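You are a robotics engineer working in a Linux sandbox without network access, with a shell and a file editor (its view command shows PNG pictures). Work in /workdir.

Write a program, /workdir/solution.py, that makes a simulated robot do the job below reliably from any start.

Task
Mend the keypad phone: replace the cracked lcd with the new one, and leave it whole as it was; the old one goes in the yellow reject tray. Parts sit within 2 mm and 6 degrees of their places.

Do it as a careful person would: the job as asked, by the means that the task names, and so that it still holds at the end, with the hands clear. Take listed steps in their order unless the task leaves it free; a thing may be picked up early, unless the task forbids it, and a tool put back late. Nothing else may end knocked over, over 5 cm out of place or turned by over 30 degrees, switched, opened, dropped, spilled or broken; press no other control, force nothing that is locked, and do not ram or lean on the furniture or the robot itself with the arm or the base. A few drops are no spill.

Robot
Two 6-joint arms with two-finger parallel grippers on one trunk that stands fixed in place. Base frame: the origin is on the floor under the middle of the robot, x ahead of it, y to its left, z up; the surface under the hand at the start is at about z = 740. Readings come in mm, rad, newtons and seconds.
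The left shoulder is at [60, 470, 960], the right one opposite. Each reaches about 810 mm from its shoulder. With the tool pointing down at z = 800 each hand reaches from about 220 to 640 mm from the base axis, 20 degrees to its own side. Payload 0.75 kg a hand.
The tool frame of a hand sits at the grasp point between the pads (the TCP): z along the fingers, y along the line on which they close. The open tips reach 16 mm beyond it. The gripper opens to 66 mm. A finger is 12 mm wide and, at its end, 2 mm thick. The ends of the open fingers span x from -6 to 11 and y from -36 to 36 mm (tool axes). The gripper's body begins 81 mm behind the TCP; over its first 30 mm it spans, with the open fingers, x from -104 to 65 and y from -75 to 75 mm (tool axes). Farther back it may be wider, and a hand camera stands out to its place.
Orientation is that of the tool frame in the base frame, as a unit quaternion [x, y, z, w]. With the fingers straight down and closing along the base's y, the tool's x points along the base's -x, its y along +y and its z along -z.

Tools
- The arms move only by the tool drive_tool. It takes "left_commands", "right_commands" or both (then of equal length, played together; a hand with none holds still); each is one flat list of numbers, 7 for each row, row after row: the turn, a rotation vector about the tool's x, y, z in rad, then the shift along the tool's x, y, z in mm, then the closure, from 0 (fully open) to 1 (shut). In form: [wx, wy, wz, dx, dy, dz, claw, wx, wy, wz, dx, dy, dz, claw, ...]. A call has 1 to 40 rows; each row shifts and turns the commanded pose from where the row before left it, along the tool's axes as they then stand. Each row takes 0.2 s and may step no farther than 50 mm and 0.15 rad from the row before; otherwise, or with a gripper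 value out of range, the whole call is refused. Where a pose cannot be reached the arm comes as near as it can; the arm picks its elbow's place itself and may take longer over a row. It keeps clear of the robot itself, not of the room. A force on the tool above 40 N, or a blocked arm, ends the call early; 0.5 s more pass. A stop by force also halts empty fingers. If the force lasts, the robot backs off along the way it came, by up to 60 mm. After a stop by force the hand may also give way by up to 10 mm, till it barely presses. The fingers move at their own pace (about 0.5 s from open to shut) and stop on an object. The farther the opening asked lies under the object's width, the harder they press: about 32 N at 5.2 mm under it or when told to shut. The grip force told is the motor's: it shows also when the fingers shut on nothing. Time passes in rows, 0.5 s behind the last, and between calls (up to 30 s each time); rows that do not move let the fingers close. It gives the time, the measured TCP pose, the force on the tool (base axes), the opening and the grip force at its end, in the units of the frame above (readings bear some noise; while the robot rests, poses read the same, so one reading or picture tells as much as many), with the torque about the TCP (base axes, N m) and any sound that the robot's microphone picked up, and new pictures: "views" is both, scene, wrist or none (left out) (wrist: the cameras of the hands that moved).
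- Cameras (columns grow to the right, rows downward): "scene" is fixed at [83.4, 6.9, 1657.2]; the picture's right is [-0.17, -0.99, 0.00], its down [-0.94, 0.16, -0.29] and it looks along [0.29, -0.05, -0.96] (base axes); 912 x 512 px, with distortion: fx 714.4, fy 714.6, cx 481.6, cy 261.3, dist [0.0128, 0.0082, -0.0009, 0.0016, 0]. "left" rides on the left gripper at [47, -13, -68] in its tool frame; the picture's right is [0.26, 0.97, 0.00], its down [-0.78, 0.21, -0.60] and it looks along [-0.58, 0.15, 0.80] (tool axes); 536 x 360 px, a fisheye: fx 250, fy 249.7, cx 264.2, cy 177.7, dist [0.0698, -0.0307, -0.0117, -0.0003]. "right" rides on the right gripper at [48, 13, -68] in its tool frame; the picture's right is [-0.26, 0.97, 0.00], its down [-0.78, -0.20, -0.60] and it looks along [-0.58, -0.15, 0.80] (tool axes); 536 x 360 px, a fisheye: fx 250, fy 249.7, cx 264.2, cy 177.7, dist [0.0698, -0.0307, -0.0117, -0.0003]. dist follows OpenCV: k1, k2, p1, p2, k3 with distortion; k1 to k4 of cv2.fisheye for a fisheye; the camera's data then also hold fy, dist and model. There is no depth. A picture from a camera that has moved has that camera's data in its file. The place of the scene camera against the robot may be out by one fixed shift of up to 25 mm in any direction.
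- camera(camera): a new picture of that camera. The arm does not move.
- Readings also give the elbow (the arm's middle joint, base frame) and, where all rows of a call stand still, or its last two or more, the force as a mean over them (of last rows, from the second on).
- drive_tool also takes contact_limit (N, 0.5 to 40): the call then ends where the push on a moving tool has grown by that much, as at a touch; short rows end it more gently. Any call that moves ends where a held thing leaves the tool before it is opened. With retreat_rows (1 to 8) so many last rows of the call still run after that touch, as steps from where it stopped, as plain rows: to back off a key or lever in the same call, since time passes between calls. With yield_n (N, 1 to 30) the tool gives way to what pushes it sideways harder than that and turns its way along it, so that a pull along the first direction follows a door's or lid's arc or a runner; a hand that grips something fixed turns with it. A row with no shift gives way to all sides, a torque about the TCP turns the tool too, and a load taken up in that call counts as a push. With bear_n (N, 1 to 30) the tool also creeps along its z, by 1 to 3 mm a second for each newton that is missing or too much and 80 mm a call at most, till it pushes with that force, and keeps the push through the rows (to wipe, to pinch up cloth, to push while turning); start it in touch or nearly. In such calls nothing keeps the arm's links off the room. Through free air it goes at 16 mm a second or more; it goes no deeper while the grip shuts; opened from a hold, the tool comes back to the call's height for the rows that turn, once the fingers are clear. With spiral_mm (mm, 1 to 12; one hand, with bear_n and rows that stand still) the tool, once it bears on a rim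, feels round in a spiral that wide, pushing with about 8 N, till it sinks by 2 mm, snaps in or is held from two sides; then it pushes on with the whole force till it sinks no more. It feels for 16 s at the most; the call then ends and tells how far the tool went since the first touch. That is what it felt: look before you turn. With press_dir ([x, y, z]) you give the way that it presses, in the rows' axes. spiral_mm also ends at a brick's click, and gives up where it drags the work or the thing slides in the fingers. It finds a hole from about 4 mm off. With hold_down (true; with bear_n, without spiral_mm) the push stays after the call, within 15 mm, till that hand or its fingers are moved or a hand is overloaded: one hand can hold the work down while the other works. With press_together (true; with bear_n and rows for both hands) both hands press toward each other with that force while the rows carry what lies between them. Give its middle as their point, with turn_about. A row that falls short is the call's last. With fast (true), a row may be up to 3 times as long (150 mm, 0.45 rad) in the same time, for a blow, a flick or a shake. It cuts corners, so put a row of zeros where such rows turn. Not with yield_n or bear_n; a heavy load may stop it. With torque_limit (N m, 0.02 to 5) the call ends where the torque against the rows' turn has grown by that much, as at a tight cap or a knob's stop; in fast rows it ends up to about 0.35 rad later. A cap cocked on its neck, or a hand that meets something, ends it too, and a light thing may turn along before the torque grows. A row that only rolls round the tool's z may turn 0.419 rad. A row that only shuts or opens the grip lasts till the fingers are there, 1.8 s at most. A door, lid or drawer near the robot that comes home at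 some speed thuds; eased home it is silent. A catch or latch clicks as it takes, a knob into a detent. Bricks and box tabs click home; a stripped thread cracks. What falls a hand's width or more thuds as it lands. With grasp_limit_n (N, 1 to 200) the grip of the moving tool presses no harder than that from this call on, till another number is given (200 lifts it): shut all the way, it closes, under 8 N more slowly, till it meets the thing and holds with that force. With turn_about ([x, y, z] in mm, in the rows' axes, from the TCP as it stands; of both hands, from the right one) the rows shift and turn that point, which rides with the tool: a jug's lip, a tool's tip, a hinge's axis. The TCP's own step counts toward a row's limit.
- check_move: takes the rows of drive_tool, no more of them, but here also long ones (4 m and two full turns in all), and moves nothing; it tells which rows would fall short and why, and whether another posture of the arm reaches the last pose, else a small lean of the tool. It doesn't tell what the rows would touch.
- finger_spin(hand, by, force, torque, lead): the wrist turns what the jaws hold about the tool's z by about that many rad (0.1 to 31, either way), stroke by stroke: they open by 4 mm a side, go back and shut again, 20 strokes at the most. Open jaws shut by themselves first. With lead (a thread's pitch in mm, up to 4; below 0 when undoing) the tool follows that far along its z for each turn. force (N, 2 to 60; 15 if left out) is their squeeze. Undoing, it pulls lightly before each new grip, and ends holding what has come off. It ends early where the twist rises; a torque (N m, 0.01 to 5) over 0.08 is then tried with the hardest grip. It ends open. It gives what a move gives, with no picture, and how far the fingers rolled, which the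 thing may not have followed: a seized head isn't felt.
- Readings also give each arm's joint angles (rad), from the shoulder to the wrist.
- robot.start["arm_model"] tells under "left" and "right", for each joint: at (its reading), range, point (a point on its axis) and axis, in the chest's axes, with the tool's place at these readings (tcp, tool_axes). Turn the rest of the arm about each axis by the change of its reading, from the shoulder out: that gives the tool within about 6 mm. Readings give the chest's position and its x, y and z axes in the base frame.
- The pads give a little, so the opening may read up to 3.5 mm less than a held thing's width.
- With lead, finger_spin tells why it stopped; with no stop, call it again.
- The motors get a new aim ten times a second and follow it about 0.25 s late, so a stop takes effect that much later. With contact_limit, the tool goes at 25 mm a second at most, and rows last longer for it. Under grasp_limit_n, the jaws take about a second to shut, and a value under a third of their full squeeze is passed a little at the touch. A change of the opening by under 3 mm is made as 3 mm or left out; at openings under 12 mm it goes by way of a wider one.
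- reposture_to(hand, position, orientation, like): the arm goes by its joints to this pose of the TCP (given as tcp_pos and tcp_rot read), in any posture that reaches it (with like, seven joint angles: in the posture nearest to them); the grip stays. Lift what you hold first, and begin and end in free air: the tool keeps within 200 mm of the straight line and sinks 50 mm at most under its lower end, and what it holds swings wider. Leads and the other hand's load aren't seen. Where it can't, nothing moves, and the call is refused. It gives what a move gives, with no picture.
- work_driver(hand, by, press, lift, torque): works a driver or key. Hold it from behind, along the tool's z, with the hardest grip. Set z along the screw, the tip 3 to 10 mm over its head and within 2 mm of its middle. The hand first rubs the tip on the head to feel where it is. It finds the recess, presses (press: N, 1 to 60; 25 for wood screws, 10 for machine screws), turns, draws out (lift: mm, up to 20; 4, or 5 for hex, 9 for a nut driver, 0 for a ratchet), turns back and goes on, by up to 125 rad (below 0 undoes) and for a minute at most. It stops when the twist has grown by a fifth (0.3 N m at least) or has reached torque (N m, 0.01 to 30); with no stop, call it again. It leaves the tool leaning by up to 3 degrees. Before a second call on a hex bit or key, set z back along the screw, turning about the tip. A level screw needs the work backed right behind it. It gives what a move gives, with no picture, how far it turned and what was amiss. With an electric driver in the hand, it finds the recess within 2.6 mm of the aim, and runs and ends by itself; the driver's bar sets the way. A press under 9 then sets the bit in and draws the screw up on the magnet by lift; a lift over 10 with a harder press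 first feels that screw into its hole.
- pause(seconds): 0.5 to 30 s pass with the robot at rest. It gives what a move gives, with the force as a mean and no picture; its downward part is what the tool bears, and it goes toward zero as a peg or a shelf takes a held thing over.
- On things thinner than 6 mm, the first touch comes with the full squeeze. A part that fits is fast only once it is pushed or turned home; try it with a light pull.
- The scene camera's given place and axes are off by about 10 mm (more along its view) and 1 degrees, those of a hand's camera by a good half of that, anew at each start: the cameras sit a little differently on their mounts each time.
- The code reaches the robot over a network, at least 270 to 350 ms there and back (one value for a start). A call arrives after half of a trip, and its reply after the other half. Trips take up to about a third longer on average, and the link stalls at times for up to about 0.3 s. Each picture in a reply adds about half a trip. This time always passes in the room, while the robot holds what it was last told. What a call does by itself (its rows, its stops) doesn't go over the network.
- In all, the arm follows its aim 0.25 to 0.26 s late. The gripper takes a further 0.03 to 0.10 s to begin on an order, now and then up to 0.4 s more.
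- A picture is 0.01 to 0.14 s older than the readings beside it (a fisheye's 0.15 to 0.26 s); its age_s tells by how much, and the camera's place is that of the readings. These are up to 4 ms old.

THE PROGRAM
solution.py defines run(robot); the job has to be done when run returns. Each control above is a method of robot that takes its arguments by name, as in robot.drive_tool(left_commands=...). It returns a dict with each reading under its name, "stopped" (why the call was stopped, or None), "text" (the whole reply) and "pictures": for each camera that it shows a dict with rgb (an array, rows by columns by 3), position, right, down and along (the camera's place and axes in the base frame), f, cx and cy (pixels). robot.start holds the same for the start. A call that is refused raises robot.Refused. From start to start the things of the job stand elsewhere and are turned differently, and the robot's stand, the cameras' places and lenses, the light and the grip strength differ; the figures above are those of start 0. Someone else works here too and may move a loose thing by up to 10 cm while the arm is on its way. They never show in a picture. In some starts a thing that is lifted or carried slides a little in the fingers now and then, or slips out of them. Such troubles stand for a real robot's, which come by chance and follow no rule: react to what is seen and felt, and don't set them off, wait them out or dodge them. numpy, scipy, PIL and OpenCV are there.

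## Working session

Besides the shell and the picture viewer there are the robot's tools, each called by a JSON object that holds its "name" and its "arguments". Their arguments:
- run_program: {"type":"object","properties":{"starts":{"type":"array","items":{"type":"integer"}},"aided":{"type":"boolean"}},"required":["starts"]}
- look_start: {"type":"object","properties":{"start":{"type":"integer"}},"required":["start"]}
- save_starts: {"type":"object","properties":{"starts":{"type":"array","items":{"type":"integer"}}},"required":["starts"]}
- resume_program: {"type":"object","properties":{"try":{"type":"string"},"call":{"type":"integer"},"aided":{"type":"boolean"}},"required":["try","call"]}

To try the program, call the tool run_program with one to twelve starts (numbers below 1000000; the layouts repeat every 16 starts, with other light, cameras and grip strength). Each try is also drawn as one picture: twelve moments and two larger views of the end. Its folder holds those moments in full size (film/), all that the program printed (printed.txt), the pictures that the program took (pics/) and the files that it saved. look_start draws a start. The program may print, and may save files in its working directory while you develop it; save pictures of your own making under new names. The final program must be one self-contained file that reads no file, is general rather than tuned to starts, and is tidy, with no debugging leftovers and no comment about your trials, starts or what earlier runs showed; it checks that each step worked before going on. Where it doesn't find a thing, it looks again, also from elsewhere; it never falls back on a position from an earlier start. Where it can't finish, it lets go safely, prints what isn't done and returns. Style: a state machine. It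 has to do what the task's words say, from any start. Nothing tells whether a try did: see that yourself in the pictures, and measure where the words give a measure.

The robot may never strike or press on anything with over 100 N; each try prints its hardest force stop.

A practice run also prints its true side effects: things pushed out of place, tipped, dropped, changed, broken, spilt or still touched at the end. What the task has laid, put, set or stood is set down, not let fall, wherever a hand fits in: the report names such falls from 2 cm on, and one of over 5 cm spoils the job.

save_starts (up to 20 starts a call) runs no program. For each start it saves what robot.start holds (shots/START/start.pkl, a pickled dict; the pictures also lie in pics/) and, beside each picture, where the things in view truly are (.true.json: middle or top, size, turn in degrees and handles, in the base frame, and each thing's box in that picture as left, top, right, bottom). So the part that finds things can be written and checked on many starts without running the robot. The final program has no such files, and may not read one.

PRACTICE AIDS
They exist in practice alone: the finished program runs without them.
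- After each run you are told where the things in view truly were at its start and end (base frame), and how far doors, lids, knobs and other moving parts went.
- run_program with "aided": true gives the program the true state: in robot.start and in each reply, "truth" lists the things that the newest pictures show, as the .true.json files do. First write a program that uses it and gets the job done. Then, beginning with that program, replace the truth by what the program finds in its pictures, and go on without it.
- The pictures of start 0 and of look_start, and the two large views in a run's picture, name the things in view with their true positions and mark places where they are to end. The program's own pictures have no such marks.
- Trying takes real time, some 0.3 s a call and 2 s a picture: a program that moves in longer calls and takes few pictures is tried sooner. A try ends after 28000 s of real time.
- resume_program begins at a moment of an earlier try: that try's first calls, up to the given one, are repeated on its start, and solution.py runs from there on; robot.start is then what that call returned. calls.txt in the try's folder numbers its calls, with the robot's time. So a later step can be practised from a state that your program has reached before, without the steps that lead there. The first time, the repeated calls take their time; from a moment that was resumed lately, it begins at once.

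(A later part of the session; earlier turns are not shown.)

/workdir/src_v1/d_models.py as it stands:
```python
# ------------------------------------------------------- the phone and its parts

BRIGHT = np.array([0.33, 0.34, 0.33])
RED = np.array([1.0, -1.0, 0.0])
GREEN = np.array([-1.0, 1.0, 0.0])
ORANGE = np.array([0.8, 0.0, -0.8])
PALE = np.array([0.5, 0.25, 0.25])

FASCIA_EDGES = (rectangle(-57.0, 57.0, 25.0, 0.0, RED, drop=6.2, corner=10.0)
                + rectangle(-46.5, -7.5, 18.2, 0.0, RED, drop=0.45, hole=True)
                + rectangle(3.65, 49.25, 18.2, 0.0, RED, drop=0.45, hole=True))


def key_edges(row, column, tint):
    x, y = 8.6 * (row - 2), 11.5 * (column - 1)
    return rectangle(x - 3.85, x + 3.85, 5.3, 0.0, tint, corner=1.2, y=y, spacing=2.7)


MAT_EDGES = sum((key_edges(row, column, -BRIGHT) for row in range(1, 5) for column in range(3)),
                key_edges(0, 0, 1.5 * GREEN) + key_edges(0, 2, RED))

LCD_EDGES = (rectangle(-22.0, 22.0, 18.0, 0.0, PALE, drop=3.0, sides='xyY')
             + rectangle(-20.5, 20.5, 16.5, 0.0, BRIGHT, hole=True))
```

```bash
cd /workdir; cat src/c_fit.py src/d_models.py
```

```text
# --------------------------------------------------------------- edge models

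class Edges:
    """Points on a thing's edges, each with its direction, its outward side and the colour step there.

    drop is the height of a wall of the same colour under the edge: where the
    camera sees that wall, the step lies at the wall's foot. With a drop of NaN
    the wall's look is unknown, and the edge is left out there.
    """

    FIELDS = ('point', 'along', 'out', 'tint', 'drop')

    def __init__(self, point, along, out, tint, drop):
        self.point, self.along, self.out, self.tint, self.drop = point, along, out, tint, drop

    def __add__(self, other):
        return Edges(*(np.concatenate([getattr(self, f), getattr(other, f)]) for f in self.FIELDS))

    def __len__(self):
        return len(self.point)

    def only(self, keep):
        return Edges(*(getattr(self, f)[keep] for f in self.FIELDS))

    def seen_from(self, in_camera):
        """The edges as they show to a camera in whose frame the thing has this pose."""
        facing = ((inverse(in_camera)[:3, 3] - self.point) * self.out).sum(1) > 0
        point = self.point - np.outer(np.where(facing, self.drop, 0.0), UP)
        return Edges(point, self.along, self.out, self.tint, self.drop).only(np.isfinite(point[:, 2]))

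    def outline(self, picture, in_camera):
        """The points' pixels, and their outward normals in the picture."""
        uv, ahead, outside = picture.pixels(apply(in_camera, np.array(
            [self.point, self.point + 0.3 * self.along, self.point + 0.3 * self.out])))
        normal = unit(ahead - uv)[:, ::-1] * [1, -1]
        return uv, normal * np.where(((outside - uv) * normal).sum(1) < 0, -1, 1)[:, None]


def segment(a, b, out, tint, drop=0.0, spacing=2.0):
    a, b = np.array(a, float), np.array(b, float)
    count = max(2, int(round(np.linalg.norm(b - a) / spacing)) + 1)
    rows = np.ones((count, 1))
    return Edges(np.linspace(a, b, count), rows * unit(b - a), rows * np.array(out, float),
                 rows * np.array(tint, float), np.full(count, float(drop)))


def rectangle(x0, x1, half, z, tint, drop=0.0, corner=1.5, hole=False, y=0.0, sides='xXyY', spacing=2.0):
    """The edges of a level rectangle whose inside (for a hole: outside) has the tint."""
    s = -1.0 if hole else 1.0
    y0, y1 = y - half, y + half
    lines = {'x': ((x0, y0 + corner, z), (x0, y1 - corner, z), (-s, 0, 0)),
             'X': ((x1, y0 + corner, z), (x1, y1 - corner, z), (s, 0, 0)),
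             'y': ((x0 + corner, y0, z), (x1 - corner, y0, z), (0, -s, 0)),
             'Y': ((x0 + corner, y1, z), (x1 - corner, y1, z), (0, s, 0))}
    parts = [segment(*lines[side], tint, drop, spacing) for side in sides]
    return sum(parts[1:], parts[0])


class Fit:
    """A fitted pose, with the number of edge points in view and of those that agree."""

    def __init__(self, t, in_view, count):
        self.pose, self.in_view, self.count = t, in_view, count
        self.share = count / max(in_view, 1)


EDGE_MIN = 10.0


def refine(views, start, sigma, reaches=(6, 4, 2.5, 2), prior=None):
    """Fit one pose to the edges in (picture, edges) views.

    sigma holds the prior's spread: degrees about, and mm along, the thing's axes.
    """
    prior = start if prior is None else prior
    stiff = 1.0 / np.r_[np.radians(sigma[:3]), sigma[3:]]
    nudges = np.diag([1e-4] * 3 + [1e-2] * 3)
    nudged = [from_twist(v) for v in nudges]
    t = start
    for reach in reaches:
        found = []
        for picture, model in views:
            to_camera = inverse(picture.camera)
            edges = model.seen_from(to_camera @ t)
            uv, normal = edges.outline(picture, to_camera @ t)
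            offset, height = find_edges(picture.rgb, uv, normal, edges.tint, reach)
            goal = uv + offset[:, None] * normal
            clear = picture.is_clear(uv) & picture.is_clear(goal)
            found.append((picture, to_camera, edges.point[clear], goal[clear], normal[clear], height[clear]))
        height = np.concatenate([f[5] for f in found])
        trust = np.clip(height / (2.5 * EDGE_MIN), 0, 1) * (height > EDGE_MIN)

        def misses(at):
            return np.concatenate([((pic.pixels(apply(cam @ at, p)) - q) * n).sum(1)
                                   for pic, cam, p, q, n, _ in found])

        for scale in (0.6, 0.4, 0.25, 0.25):
            miss = misses(t)
            slope = np.array([misses(t @ n) - miss for n in nudged]).T / nudges.diagonal()
            weight = trust / (1 + (miss / (scale * max(reach, 2))) ** 2) ** 2 / 0.6 ** 2
            normal_matrix = slope.T @ (slope * weight[:, None]) + np.diag(stiff ** 2)
            pull = slope.T @ (weight * miss) + stiff ** 2 * to_twist(inverse(prior) @ t)
            t = t @ from_twist(-np.linalg.solve(normal_matrix, pull))
    return Fit(t, len(height), int(((np.abs(misses(t)) < 0.8) & (height > EDGE_MIN)).sum()))


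def best_guesses(picture, edges, guesses, keep=3, blur=1.5):
    """The poses, of many, at which the edges best meet the picture's colour steps."""
    image = cv2.GaussianBlur(picture.rgb, (0, 0), blur)
    guesses = inverse(picture.camera) @ np.asarray(guesses)
    edges = edges.seen_from(guesses[len(guesses) // 2]).only(slice(None, None, max(1, len(edges) // 80)))
    scores = []
    for chunk in np.array_split(guesses, 1 + len(guesses) // 1000):
        uv, outside = (picture.pixels(p @ chunk[:, :3, :3].transpose(0, 2, 1) + chunk[:, None, :3, 3])
                       for p in (edges.point, edges.point + 0.3 * edges.out))
        step = unit(outside - uv) * 1.3 * blur
        fall = ((sample(image, uv - step) - sample(image, uv + step)) * edges.tint).sum(-1)
        scores.append((np.tanh(fall / 30.0) * picture.is_clear(uv)).sum(1))
    best = []
    for i in np.argsort(-np.concatenate(scores))[:300]:
        if all(np.abs(apply(guesses[i], edges.point) - apply(b, edges.point)).max() > 3.0 for b in best):
            best.append(guesses[i])
            if len(best) == keep:
                break
    return [picture.camera @ b for b in best]


def spread_around(t, xy, step, yaws=(0.0,), heights=(0.0,)):
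    """A grid of poses round t, in its own axes."""
    line = np.arange(-np.ceil(xy / step), np.ceil(xy / step) + 0.5) * step
    grid = np.array(np.meshgrid(line, line, heights)).reshape(3, -1).T
    out = np.tile(np.array([turn('z', yaw) for yaw in yaws])[:, None], (1, len(grid), 1, 1))
    out[:, :, :3, 3] = grid
    return t @ out.reshape(-1, 4, 4)


def locate(picture, edges, guess, xy, yaw=4.0, height=0.0, sigma=(3, 3, 6, 10, 10, 6)):
    """Search round a guess for the thing, and fit it; the guess wins unless another fit is clearly better."""
    distance = np.linalg.norm(guess[:3, 3] - picture.camera[:3, 3])
    pixel = distance / picture.focal[0]
    blur = np.clip(0.7 / pixel, 0.6, 1.5)
    step = max(1.0, 2.0 * blur * pixel)
    size = np.linalg.norm(edges.point[:, :2], axis=1).max()
    yaws = np.linspace(-yaw, yaw, 1 + 2 * int(np.ceil(np.radians(yaw) * size / (1.5 * step))))
    heights = np.linspace(-height, height, 1 + 2 * int(np.ceil(height * size / distance / (1.5 * step))))
    reaches = np.clip(np.array([2.4, 1.6, 1.0, 0.8]) / pixel, 1.5, 6.0)
    starts = [guess] + best_guesses(picture, edges, spread_around(guess, xy, step, yaws, heights), blur=blur)
    fits = [refine([(picture, edges)], s, np.array(sigma, float), reaches, guess) for s in starts]
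    return max(fits, key=lambda fit: fit.count * (1.05 if fit is fits[0] else 1.0))


# ---------------------------------------------------- the things, and finding them
# Each thing's frame lies in the middle of its top, with x toward the phone's keypad end.

TABLE = 740.0
BRIGHT = np.array([0.33, 0.34, 0.33])
RED = np.array([1.0, -1.0, 0.0])
GREEN = np.array([-1.0, 1.0, 0.0])
ORANGE = np.array([0.8, 0.0, -0.8])
YELLOW = np.array([0.4, 0.4, -0.8])
PALE = np.array([0.5, 0.25, 0.25])

FASCIA_EDGES = (rectangle(-57.0, 57.0, 25.0, 0.0, RED, drop=6.2, corner=10.0)
                + rectangle(-46.5, -7.5, 18.2, 0.0, RED, drop=0.45, hole=True)
                + rectangle(3.65, 49.25, 18.2, 0.0, RED, drop=0.45, hole=True))


def key_edges(row, column, tint):
    x, y = 8.6 * (row - 2), 11.5 * (column - 1)
    return rectangle(x - 3.85, x + 3.85, 5.3, 0.0, tint, corner=1.2, y=y, spacing=2.7)


MAT_EDGES = sum((key_edges(row, column, -BRIGHT) for row in range(1, 5) for column in range(3)),
                key_edges(0, 0, 1.5 * GREEN) + key_edges(0, 2, RED))

LCD_EDGES = (rectangle(-22.0, 22.0, 18.0, 0.0, PALE, drop=np.nan, sides='xyY')
             + segment((22.0, -16.5, 0), (22.0, -9.5, 0), (1, 0, 0), PALE, np.nan)
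             + segment((22.0, 9.5, 0), (22.0, 16.5, 0), (1, 0, 0), PALE, np.nan)
             + segment((22.0, -6.0, 0), (22.0, 6.0, 0), (1, 0, 0), -ORANGE, np.nan)
             + rectangle(-20.5, 20.5, 16.5, 0.0, BRIGHT, hole=True)
             + rectangle(25.0, 36.0, 8.0, -3.6, ORANGE, sides='XyY', spacing=1.3))

TRAY_EDGES = rectangle(-55.0, 55.0, 45.0, 0.0, YELLOW, drop=22.0, corner=11.0, spacing=3.0)


class Patch:
    """A plainly coloured piece of a thing: its hues, its area in mm2 and its place on the thing."""

    def __init__(self, hues, saturation, area, place):
        self.hues, self.saturation, self.area, self.place = hues, saturation, area, place

    def blobs(self, picture, centre, radius, pitch=1.25):
        """Middles of such pieces in the level square round a base-frame point, the nearest first."""
        line = np.arange(-radius, radius, pitch)
        points = np.stack(np.meshgrid(centre[0] + line, centre[1] + line, centre[2]), -1)[:, :, 0]
        colours, in_view = picture.colours(points)
        hue, saturation, value = cv2.split(cv2.cvtColor(colours, cv2.COLOR_RGB2HSV))
        mask = (in_view & (value > 50) & (saturation > self.saturation)
                & ((hue - self.hues[0]) % 360 < self.hues[1] - self.hues[0]))
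        _, _, stats, middles = cv2.connectedComponentsWithStats(mask.astype(np.uint8))
        fitting = np.abs(np.log(stats[1:, cv2.CC_STAT_AREA] * pitch ** 2 / self.area) + 0.3) < 1.0
        middles = middles[1:][fitting] * pitch - radius
        return [centre + np.r_[m, 0.0] for m in sorted(middles, key=np.linalg.norm)]


def grid(xs, ys, z=0.0):
    return np.stack(np.meshgrid(xs, ys, z), -1).reshape(-1, 3)


class Surface:
    """The table as one picture shows it: its usual tone and brightness."""

    AREA = grid(np.arange(200.0, 480.0, 6.0), np.arange(-350.0, 350.0, 6.0), TABLE)

    def __init__(self, picture):
        self.picture = picture
        tone, light = self.looks(self.AREA)
        counts, bins = np.histogram(tone, np.arange(-0.1, 0.25, 0.005))
        self.tone = bins[np.convolve(counts, np.ones(7), 'same').argmax()] + 0.0025
        self.light = np.median(np.r_[light[np.abs(tone - self.tone) < 0.02], 0.0])

    def looks(self, points):
        """How much bluer than red, and how bright, those of the points are that are in view."""
        colours, in_view = self.picture.colours(points)
        colours = colours[in_view]
        return (colours[:, 2] - colours[:, 0]) / (colours.sum(1) + 30.0), colours.sum(1)

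    def covered(self, points):
        """How many of the points show something other than the table."""
        return int((np.abs(self.looks(points)[0] - self.tone) > 0.04).sum())

    def is_paper(self, points):
        tone, light = self.looks(points)
        return ((np.abs(tone - self.tone + 0.1) < 0.06) & (light > 0.9 * self.light)).sum() > 0.35 * len(tone)


class Thing:
    """Something that the cameras can find: its looks, its size and where it was last seen.

    top is the height at which it is looked for, and footprint what it takes up of the table.
    """

    def __init__(self, name, edges, patch, size, top, footprint=None):
        self.name, self.edges, self.patch, self.top = name, edges, patch, top
        self.length, self.width, self.height = size
        self.footprint = footprint or size[:2]
        self.pose = None

    def rim(self, margin=0.0):
        """Points round the thing's top, in its own frame."""
        x, y = self.length / 2 + margin, self.width / 2 + margin
        return rectangle(-x, x, y, 0.0, BRIGHT, corner=0.0, spacing=8.0).point

    def hull(self):
        return grid([-self.length / 2, self.length / 2], [-self.width / 2, self.width / 2], [0.0, -self.height])

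    def agrees(self, picture, fit):
        return fit.share > 0.6 and fit.count > 0.35 * len(self.edges)

    def fit_at(self, picture, blob):
        """The best fit of the thing, turned any way, with its patch of colour at this point."""
        slack = 0.05 * np.sqrt(self.patch.area)
        distance = np.linalg.norm(blob - picture.camera[:3, 3])

        def best_from(starts):
            return max((locate(picture, self.edges, start, 2.0 + slack, 4.0, 0.06 * distance, (5, 5, 10, 20, 20, 20))
                        for start in starts), key=lambda fit: fit.count)

        guesses = spread_around(shift(*blob), 2.0 + slack, 1.0 + slack / 2, np.arange(0.0, 360.0, 4.0))
        fit = best_from(best_guesses(picture, self.edges, guesses @ shift(*-np.array(self.patch.place)),
                                     blur=np.clip(1.2 * picture.focal[0] / distance, 0.8, 3.0)))
        return best_from([fit.pose, fit.pose @ turn('z', 180.0)])

    def search(self, picture, centre, radius):
        """The fits within a square round a point, leaving out pictures of the thing on paper."""
        surface, found = Surface(picture), []
        for blob in self.patch.blobs(picture, np.asarray(centre, float), radius)[:10]:
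            if not surface.is_paper(blob + self.rim(14.0)):
                fit = self.fit_at(picture, blob)
                if self.agrees(picture, fit) and not surface.is_paper(apply(fit.pose, self.rim(12.0))):
                    found.append(fit)
        return found


class Part(Thing):
    """A part of the phone, which is grasped across its width, between two depths under its top.

    snaps tells whether it clicks home, and push is the most that it is pressed with. seat is its
    pose in the phone as read in the grasp that will put it there, so that the arm's errors cancel.
    """

    def __init__(self, name, edges, patch, size, top, spread, depths, push, snaps, footprint=None):
        super().__init__(name, edges, patch, size, top, footprint)
        self.spread, self.depths, self.push, self.snaps = spread, depths, push, snaps
        self.seat = self.grasp = None

    def room(self):
        """Points that cover what the part and the open fingers need of the table."""
        x, y, reach = self.length / 2 + 14.0, self.width / 2 + 6.0, self.spread / 2 + 16.0
        return np.r_[grid(np.linspace(-x, x, 13), np.linspace(-y, y, 7), -self.height),
                     grid([-20.0, -10.0, 0.0, 10.0, 20.0], [-reach, reach], -self.height)]


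class Lcd(Part):
    """The two LCDs differ only in the blot on the cracked one's glass."""

    GLASS = grid(np.arange(-17.0, 17.1), np.arange(-13.0, 13.1))

    def __init__(self, name, cracked, top, footprint):
        super().__init__(name, LCD_EDGES, Patch((10, 38), 0.28, 200.0, (28.5, 0.0, 0.0)), (44.0, 36.0, 5.5), top,
                         spread=48.0, depths=(1.6, 3.1), push=22.0, snaps=True, footprint=footprint)
        self.cracked = cracked

    def agrees(self, picture, fit):
        if np.linalg.norm(fit.pose[:3, 3] - picture.camera[:3, 3]) > 0.8 * picture.focal[0]:
            return super().agrees(picture, fit)
        light = picture.colours(apply(fit.pose, self.GLASS))[0].mean(1).reshape(27, 35)
        blot = np.std(light - cv2.GaussianBlur(light, (0, 0), 3.0)) / (np.percentile(light, 90) + 30.0)
        return super().agrees(picture, fit) and (blot > 0.09 if self.cracked else blot < 0.12)


def new_things():
    """The fascia, the key mat, the cracked LCD, the new LCD (which lies on a board) and the tray."""
    return (Part('fascia', FASCIA_EDGES, Patch((-18, 16), 0.38, 2600.0, (-2.0, 0.0, 0.0)), (114.0, 50.0, 7.0),
                 TABLE + 34.0, spread=60.0, depths=(3.8, 5.8), push=30.0, snaps=True),
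            Part('key mat', MAT_EDGES, Patch((85, 170), 0.25, 80.0, (-17.2, -11.5, 0.0)), (48.0, 35.0, 7.2),
                 TABLE + 35.0, spread=48.0, depths=(1.9, 3.8), push=8.0, snaps=False),
            Lcd('cracked LCD', True, TABLE + 32.5, (72.0, 36.0)),
            Lcd('new LCD', False, TABLE + 17.0, (90.0, 75.0)),
            Thing('tray', TRAY_EDGES, Patch((36, 65), 0.45, 10500.0, (0.0, 0.0, 0.0)), (110.0, 90.0, 22.0),
                  TABLE + 22.0))
```

```bash
cd /workdir; cat src/e_hand.py
```

```text
# ------------------------------------------------------------------ the hands

FULL_OPENING = 66.0
TIP = np.array([3.6, 0.0, 16.0])          # middle of the fingers' ends, tool frame
WRIST = np.array([0.0, 0.0, -200.0, 1.0])  # where the wrist's axes meet, tool frame
DOWN = pose(np.diag([-1.0, 1.0, -1.0]))
PALM = np.array([0.0, 0.0, -110.0, 1.0])   # middle of the gripper's body, tool frame
NEAREST = 256.0                           # any nearer, and the gripper's body meets the trunk
REACH, MOST_ROLL = 582.0, 150.0           # mm from shoulder to wrist; degrees that the hand turns either way
JOINTS = [0, 1, 3, 4, 5, 6]
ROW_MM, ROW_RAD = 30.0, 0.12
MOST_CALLS = 1500
SHOULDER_PLAY = 0.030                     # rad of command that friction takes when the shoulder turns round


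def finger_edges(opening):
    """The outline of the two fingers' ends, as the hand's camera sees it (tool frame)."""
    parts = []
    for s in (-1.0, 1.0):
        y = s * opening / 2
        for a, b, out in (((8.91, y + s * 3.1, 13.83), (14.61, y + s * 14.8, -14.07), (1, s, 0)),
                          ((-2.0, y + s * 0.15, 13.83), (-11.92, y + s * 2.86, -14.07), (-1, -s, 0)),
                          ((6.53, y - s * 0.05, 15.94), (0.7, y - s * 0.05, 15.98), (0, -s, 0))):
            parts.append(segment(a, b, unit(np.array(out, float)), -BRIGHT, spacing=2.3 if out[0] else 1.0))
    return sum(parts[1:], parts[0])


def finger_hulls(opening):
    """Convex pieces that cover the fingers (tool frame)."""
    tip = [(8.5, 0, 16), (8.5, 2.3, 16), (-1.3, 0, 16), (-1.3, 2.3, 16)]
    middle = [(17, 0, -25), (17, 19.5, -25), (-16, 3, -25), (-16, 19.5, -25)]
    knuckle = [(24, 0, -36), (24, 24, -36), (26, 0, -46), (26, 26, -46), (20, 0, -65), (20, 30, -65),
               (-28, 4, -60), (-28, 30, -60)]
    return [(np.array(piece, float) + (0, opening / 2, 0)) * (1, s, 1)
            for s in (-1, 1) for piece in (tip + middle, middle + knuckle)]


class Stuck(Exception):
    """A step did not work, and the job can't go on."""


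class Mishap(Exception):
    """A step did not work, and is worth starting again."""


class Hand:
    """One arm: its readings, its commanded pose, and moves that allow for the joints' friction."""

    def __init__(self, robot, side):
        self.robot, self.side = robot, side
        self.model = robot.start['arm_model'][side]
        self.chest = pose(np.array(robot.start['chest axes'], float).T, robot.start['chest position'])
        self.shoulder = apply(self.chest, self.model['point'][1])
        self.heard = []
        self.part = self.hold = self.grasp = None
        self.take(robot.start)
        self.command = self.pose.copy()
        self.calls = 0
        self.adrift = False
        self.trail, self.weight, self.deeper = np.zeros(6), 2.5, 0.0
        self.claw = 1.0 - min(self.opening / FULL_OPENING, 1.0)
        self.mount = inverse(self.pose) @ Picture(robot.start['pictures'][side]).camera

    def take(self, reply):
        key = self.side + '_'
        self.reply = reply
        self.heard += re.findall('heard:(.*)', reply['text'])
        self.pose = pose(Rotation.from_quat(reply[key + 'tcp_rot']).as_matrix(), reply[key + 'tcp_pos'])
        self.angles = np.array(reply[key + 'joint angles'], float)[JOINTS]
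        self.opening = reply[key + 'opening']
        self.grip = reply[key + 'finger_force']
        self.wrench = np.r_[reply[key + 'ft_torque'], reply[key + 'contact_force']]

    def kinematics(self, angles):
        """The tool's pose and Jacobian at these joint angles."""
        t, axes, points = self.chest, [], []
        for j, angle in zip(JOINTS, angles):
            axis, point = unit(np.array(self.model['axis'][j], float)), np.array(self.model['point'][j], float)
            axes.append(t[:3, :3] @ axis)
            points.append(apply(t, point))
            rot = Rotation.from_rotvec(axis * (angle - self.model['at'][j])).as_matrix()
            t = t @ pose(rot, point - rot @ point)
        tool = t @ pose(Rotation.from_matrix(np.array(self.model['tool_axes'], float).T).as_matrix(),
                        self.model['tcp'])
        return tool, np.vstack([np.transpose(axes), np.cross(axes, tool[:3, 3] - np.array(points)).T])

    def strain(self, tools):
        """For one or many tool poses: how far the arm is stretched (mm), and how far the hand is rolled (degrees)."""
        arm = (tools @ WRIST)[..., :3] - self.shoulder
        facing = np.arctan2(-tools[..., 0, 1], tools[..., 1, 1])
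        return np.linalg.norm(arm, axis=-1), wrapped(np.degrees(facing - np.arctan2(arm[..., 1], arm[..., 0])))

    def leaned(self, tool):
        """A pose, leaned toward the shoulder as far as the arm needs to reach it."""
        for _ in range(40):
            if self.strain(tool)[0] <= REACH:
                return tool
            axis = unit(np.cross(tool[:3, 2], tool[:3, 3] - self.shoulder))
            tool = moved(tool, np.r_[0.015 * axis, 0.0, 0.0, 0.0])
        raise Mishap('the %s arm does not reach there' % self.side)

    def drive(self, goals, still=0, speed=ROW_MM, **options):
        """Lead the commanded pose through these poses, then stand for some rows."""
        rows, at = [], self.command
        for goal in goals:
            step = gap(goal, at)
            count = int(max(1, np.ceil(np.linalg.norm(step[3:]) / speed), np.ceil(np.linalg.norm(step[:3]) / ROW_RAD)))
            for _ in range(count):
                ahead = moved(at, step / count)
                rows.append(list(to_twist(inverse(at) @ ahead)) + [self.claw])
                at = ahead
        rows += [[0.0] * 6 + [self.claw]] * still
        self.calls += 1
        if len(rows) > 120 or self.calls > MOST_CALLS:
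            raise Stuck('the %s arm has moved more than the job should take' % self.side)
        self.command = at
        for first in range(0, len(rows), 40):
            flat = [float(v) for row in rows[first:first + 40] for v in row]
            self.take(self.robot.drive_tool(**{self.side + '_commands': flat}, **options))
            if self.reply['stopped'] or 'out of reach' in self.reply['text']:
                self.command, self.adrift = self.pose.copy(), True
                break
        if self.part and self.opening < self.part.width - 6.0:
            part, self.part = self.part, None
            part.pose = with_height(self.pose @ self.hold, TABLE + part.height)
            raise Mishap('the %s slipped out of the fingers' % part.name)
        if self.adrift:
            raise Mishap('the %s arm was stopped on its way' % self.side)

    def anchor(self):
        """In free air: make the commanded pose known again, after a call that was cut short."""
        self.command, self.adrift = self.pose.copy(), False
        with suppress(self.robot.Refused):
            self.take(self.robot.reposture_to(
                hand=self.side, position=self.pose[:3, 3].tolist(),
                orientation=Rotation.from_matrix(self.pose[:3, :3]).as_quat().tolist(),
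                like=[float(a) for a in self.reply[self.side + '_joint angles']]))

    def set_opening(self, width, **options):
        self.claw = float(np.clip(1.0 - width / FULL_OPENING, 0.0, 1.0))
        self.drive([], still=5, **options)

    def travel(self, *goals):
        """A long move. It ends some millimetres off, and up to 15 mm low unless it ends downward."""
        self.drive([moved(goal, self.trail) for goal in goals], still=1)

    def fly(self, goal, floor):
        """Go to a pose or above it, no lower than a floor, round by the robot's side of the table."""
        start, end = (self.leaned(with_height(t, max(t[2, 3], floor))) for t in (self.pose, goal))
        way = [start, end] if self.pose[2, 3] < floor - 5.0 else [end]
        if apart(start, end) > 60.0 or np.linalg.norm(gap(end, start)[:3]) > 1.0:
            near, far = sorted((start, end), key=lambda t: t[0, 3])
            corner = shift(x=max(near[0, 3], NEAREST + 20.0) - far[0, 3]) @ far
            roll = (self.strain(start)[1] + self.strain(end)[1]) / 2 - self.strain(corner)[1]
            if abs(roll) > 45.0:
                corner = moved(corner, np.r_[np.radians(roll) * UP, 0.0, 0.0, 0.0])
            way.insert(-1, self.leaned(corner))
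        self.travel(*way)

    def land(self, goal):
        """Come down on a pose from above, and note how the arm trails and feels when it sinks freely."""
        aim = moved(goal, self.trail)
        self.drive([raised(aim, 24.0), raised(aim, 12.0), aim], still=1)
        self.trail, self.weight = gap(self.command, self.pose), self.wrench[5]

    def sink(self, goal, margin=0.6):
        """Creep down to a pose's height, steering toward it; False where something is in the way."""
        for _ in range(20):
            miss = gap(goal, self.pose)
            left, off = -miss[5], np.hypot(miss[3], miss[4])
            if left < margin:
                return True
            step = 0.6 * miss
            step[:3] -= np.clip(step[:3], -0.003, 0.003)
            step[3:5] *= max(1.0 - 0.3 / (off + 1e-6), 0.0)
            step[5] = -np.clip(0.4 * left, 0.7, 5.0)
            self.drive([moved(self.command, step)], still=1)
            if self.load() > 4.0:
                return False
        return False

    def load(self):
        """How hard something holds the hand up (N)."""
        return self.wrench[5] - self.weight

    def touch_down(self, most):
        """Go on down till something bears the hand; tell whether it did within so many mm."""
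        lowest = self.pose[2, 3] - most
        for _ in range(int(most) + 8):
            if self.load() > 3.5:
                return True
            if self.pose[2, 3] < lowest:
                break
            self.drive([raised(self.command, -1.5)], still=1)
        return False

    def slackened(self, share):
        """The command that holds the hand where it is, with this share of the shoulder's friction turned round."""
        jacobian = self.kinematics(self.angles)[1]
        return moved(self.pose, self.trail + jacobian[:, 1] * share * SHOULDER_PLAY * np.sign(jacobian[5, 1]))

    def ease(self):
        """Stop pressing on things."""
        self.drive([self.slackened(0.4)], still=1)

    def lift(self, height, speed=8.0):
        """Straight up. The shoulder has to turn round first, or the wrist would swing the fingers aside."""
        start = self.slackened(1.0)
        self.drive([start, raised(start, height)], still=1, speed=speed)

    def let_go(self):
        """Open without dragging the part, and rise off it."""
        part, self.part = self.part, None
        part.pose = self.pose @ self.hold
        self.ease()
        self.set_opening(min(part.width + 11.0, FULL_OPENING))
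        self.lift(20.0)

    def has_heard(self, sound):
        return any(sound in line for line in self.heard)

    def look(self):
        self.drive([], still=1, views='wrist')
        return Picture(self.reply['pictures'][self.side], self.pose @ self.mount)

    def masked(self, picture):
        """The hand's newest picture, without its fingers and what they hold."""
        for hull in finger_hulls(self.opening):
            picture.hide(apply(self.pose, hull))
        if self.part:
            picture.hide(apply(self.pose @ self.hold, self.part.hull()))
            picture.hide(apply(self.pose @ self.hold, self.part.edges.point[::4]))
        return picture

    def calibrate(self):
        """Find how the camera sits on the hand, from the outline of the fingers."""
        views = []
        for width in (42.0, FULL_OPENING):
            self.set_opening(width)
            self.drive([], still=1, views='wrist')
            views.append((Picture(self.reply['pictures'][self.side], np.eye(4)), finger_edges(self.opening)))
        fit = fit_mount(views, self.mount)
        self.mount = inverse(fit.pose)
        return fit


def fit_mount(views, given):
    """The tool's pose in the camera's frame."""
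    guess = inverse(given)
    starts = best_guesses(*views[-1], spread_around(np.eye(4), 17.0, 1.0, heights=np.arange(-28, 29, 4.0)) @ guess)
    fits = [refine(views, s, np.array([0.5, 0.5, 0.5, 20, 20, 20]), prior=guess) for s in starts]
    return max(fits, key=lambda fit: fit.count)


class Grasp:
    """A way to hold things across their width: with which hand, which way round, and how far leaning."""

    def __init__(self, hand, flip, tilt):
        self.hand, self.tilt = hand, tilt
        self.tool = turn('z', flip) @ DOWN @ turn('y', tilt) @ shift(*-TIP)

    def on(self, place, depth=0.0):
        """The tool's pose with the fingertips so far under the top of a thing at this place."""
        return place @ shift(z=3.0 * abs(np.sin(np.radians(self.tilt))) / 2 - depth) @ self.tool

    def cost(self, places, margin=10.0):
        """How awkward the grasp is at one or many places; infinite where the arm does not reach."""
        tools = np.asarray(places) @ self.tool
        stretch, roll = self.hand.strain(tools)
        cost = abs(self.tilt) + np.abs(roll) / 8.0 + np.maximum(stretch - 500.0, 0.0) / 10.0
        return np.where((stretch < REACH - margin) & (np.abs(roll) < MOST_ROLL - margin)
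                        & ((tools @ PALM)[..., 0] > NEAREST + margin), cost, np.inf)
```

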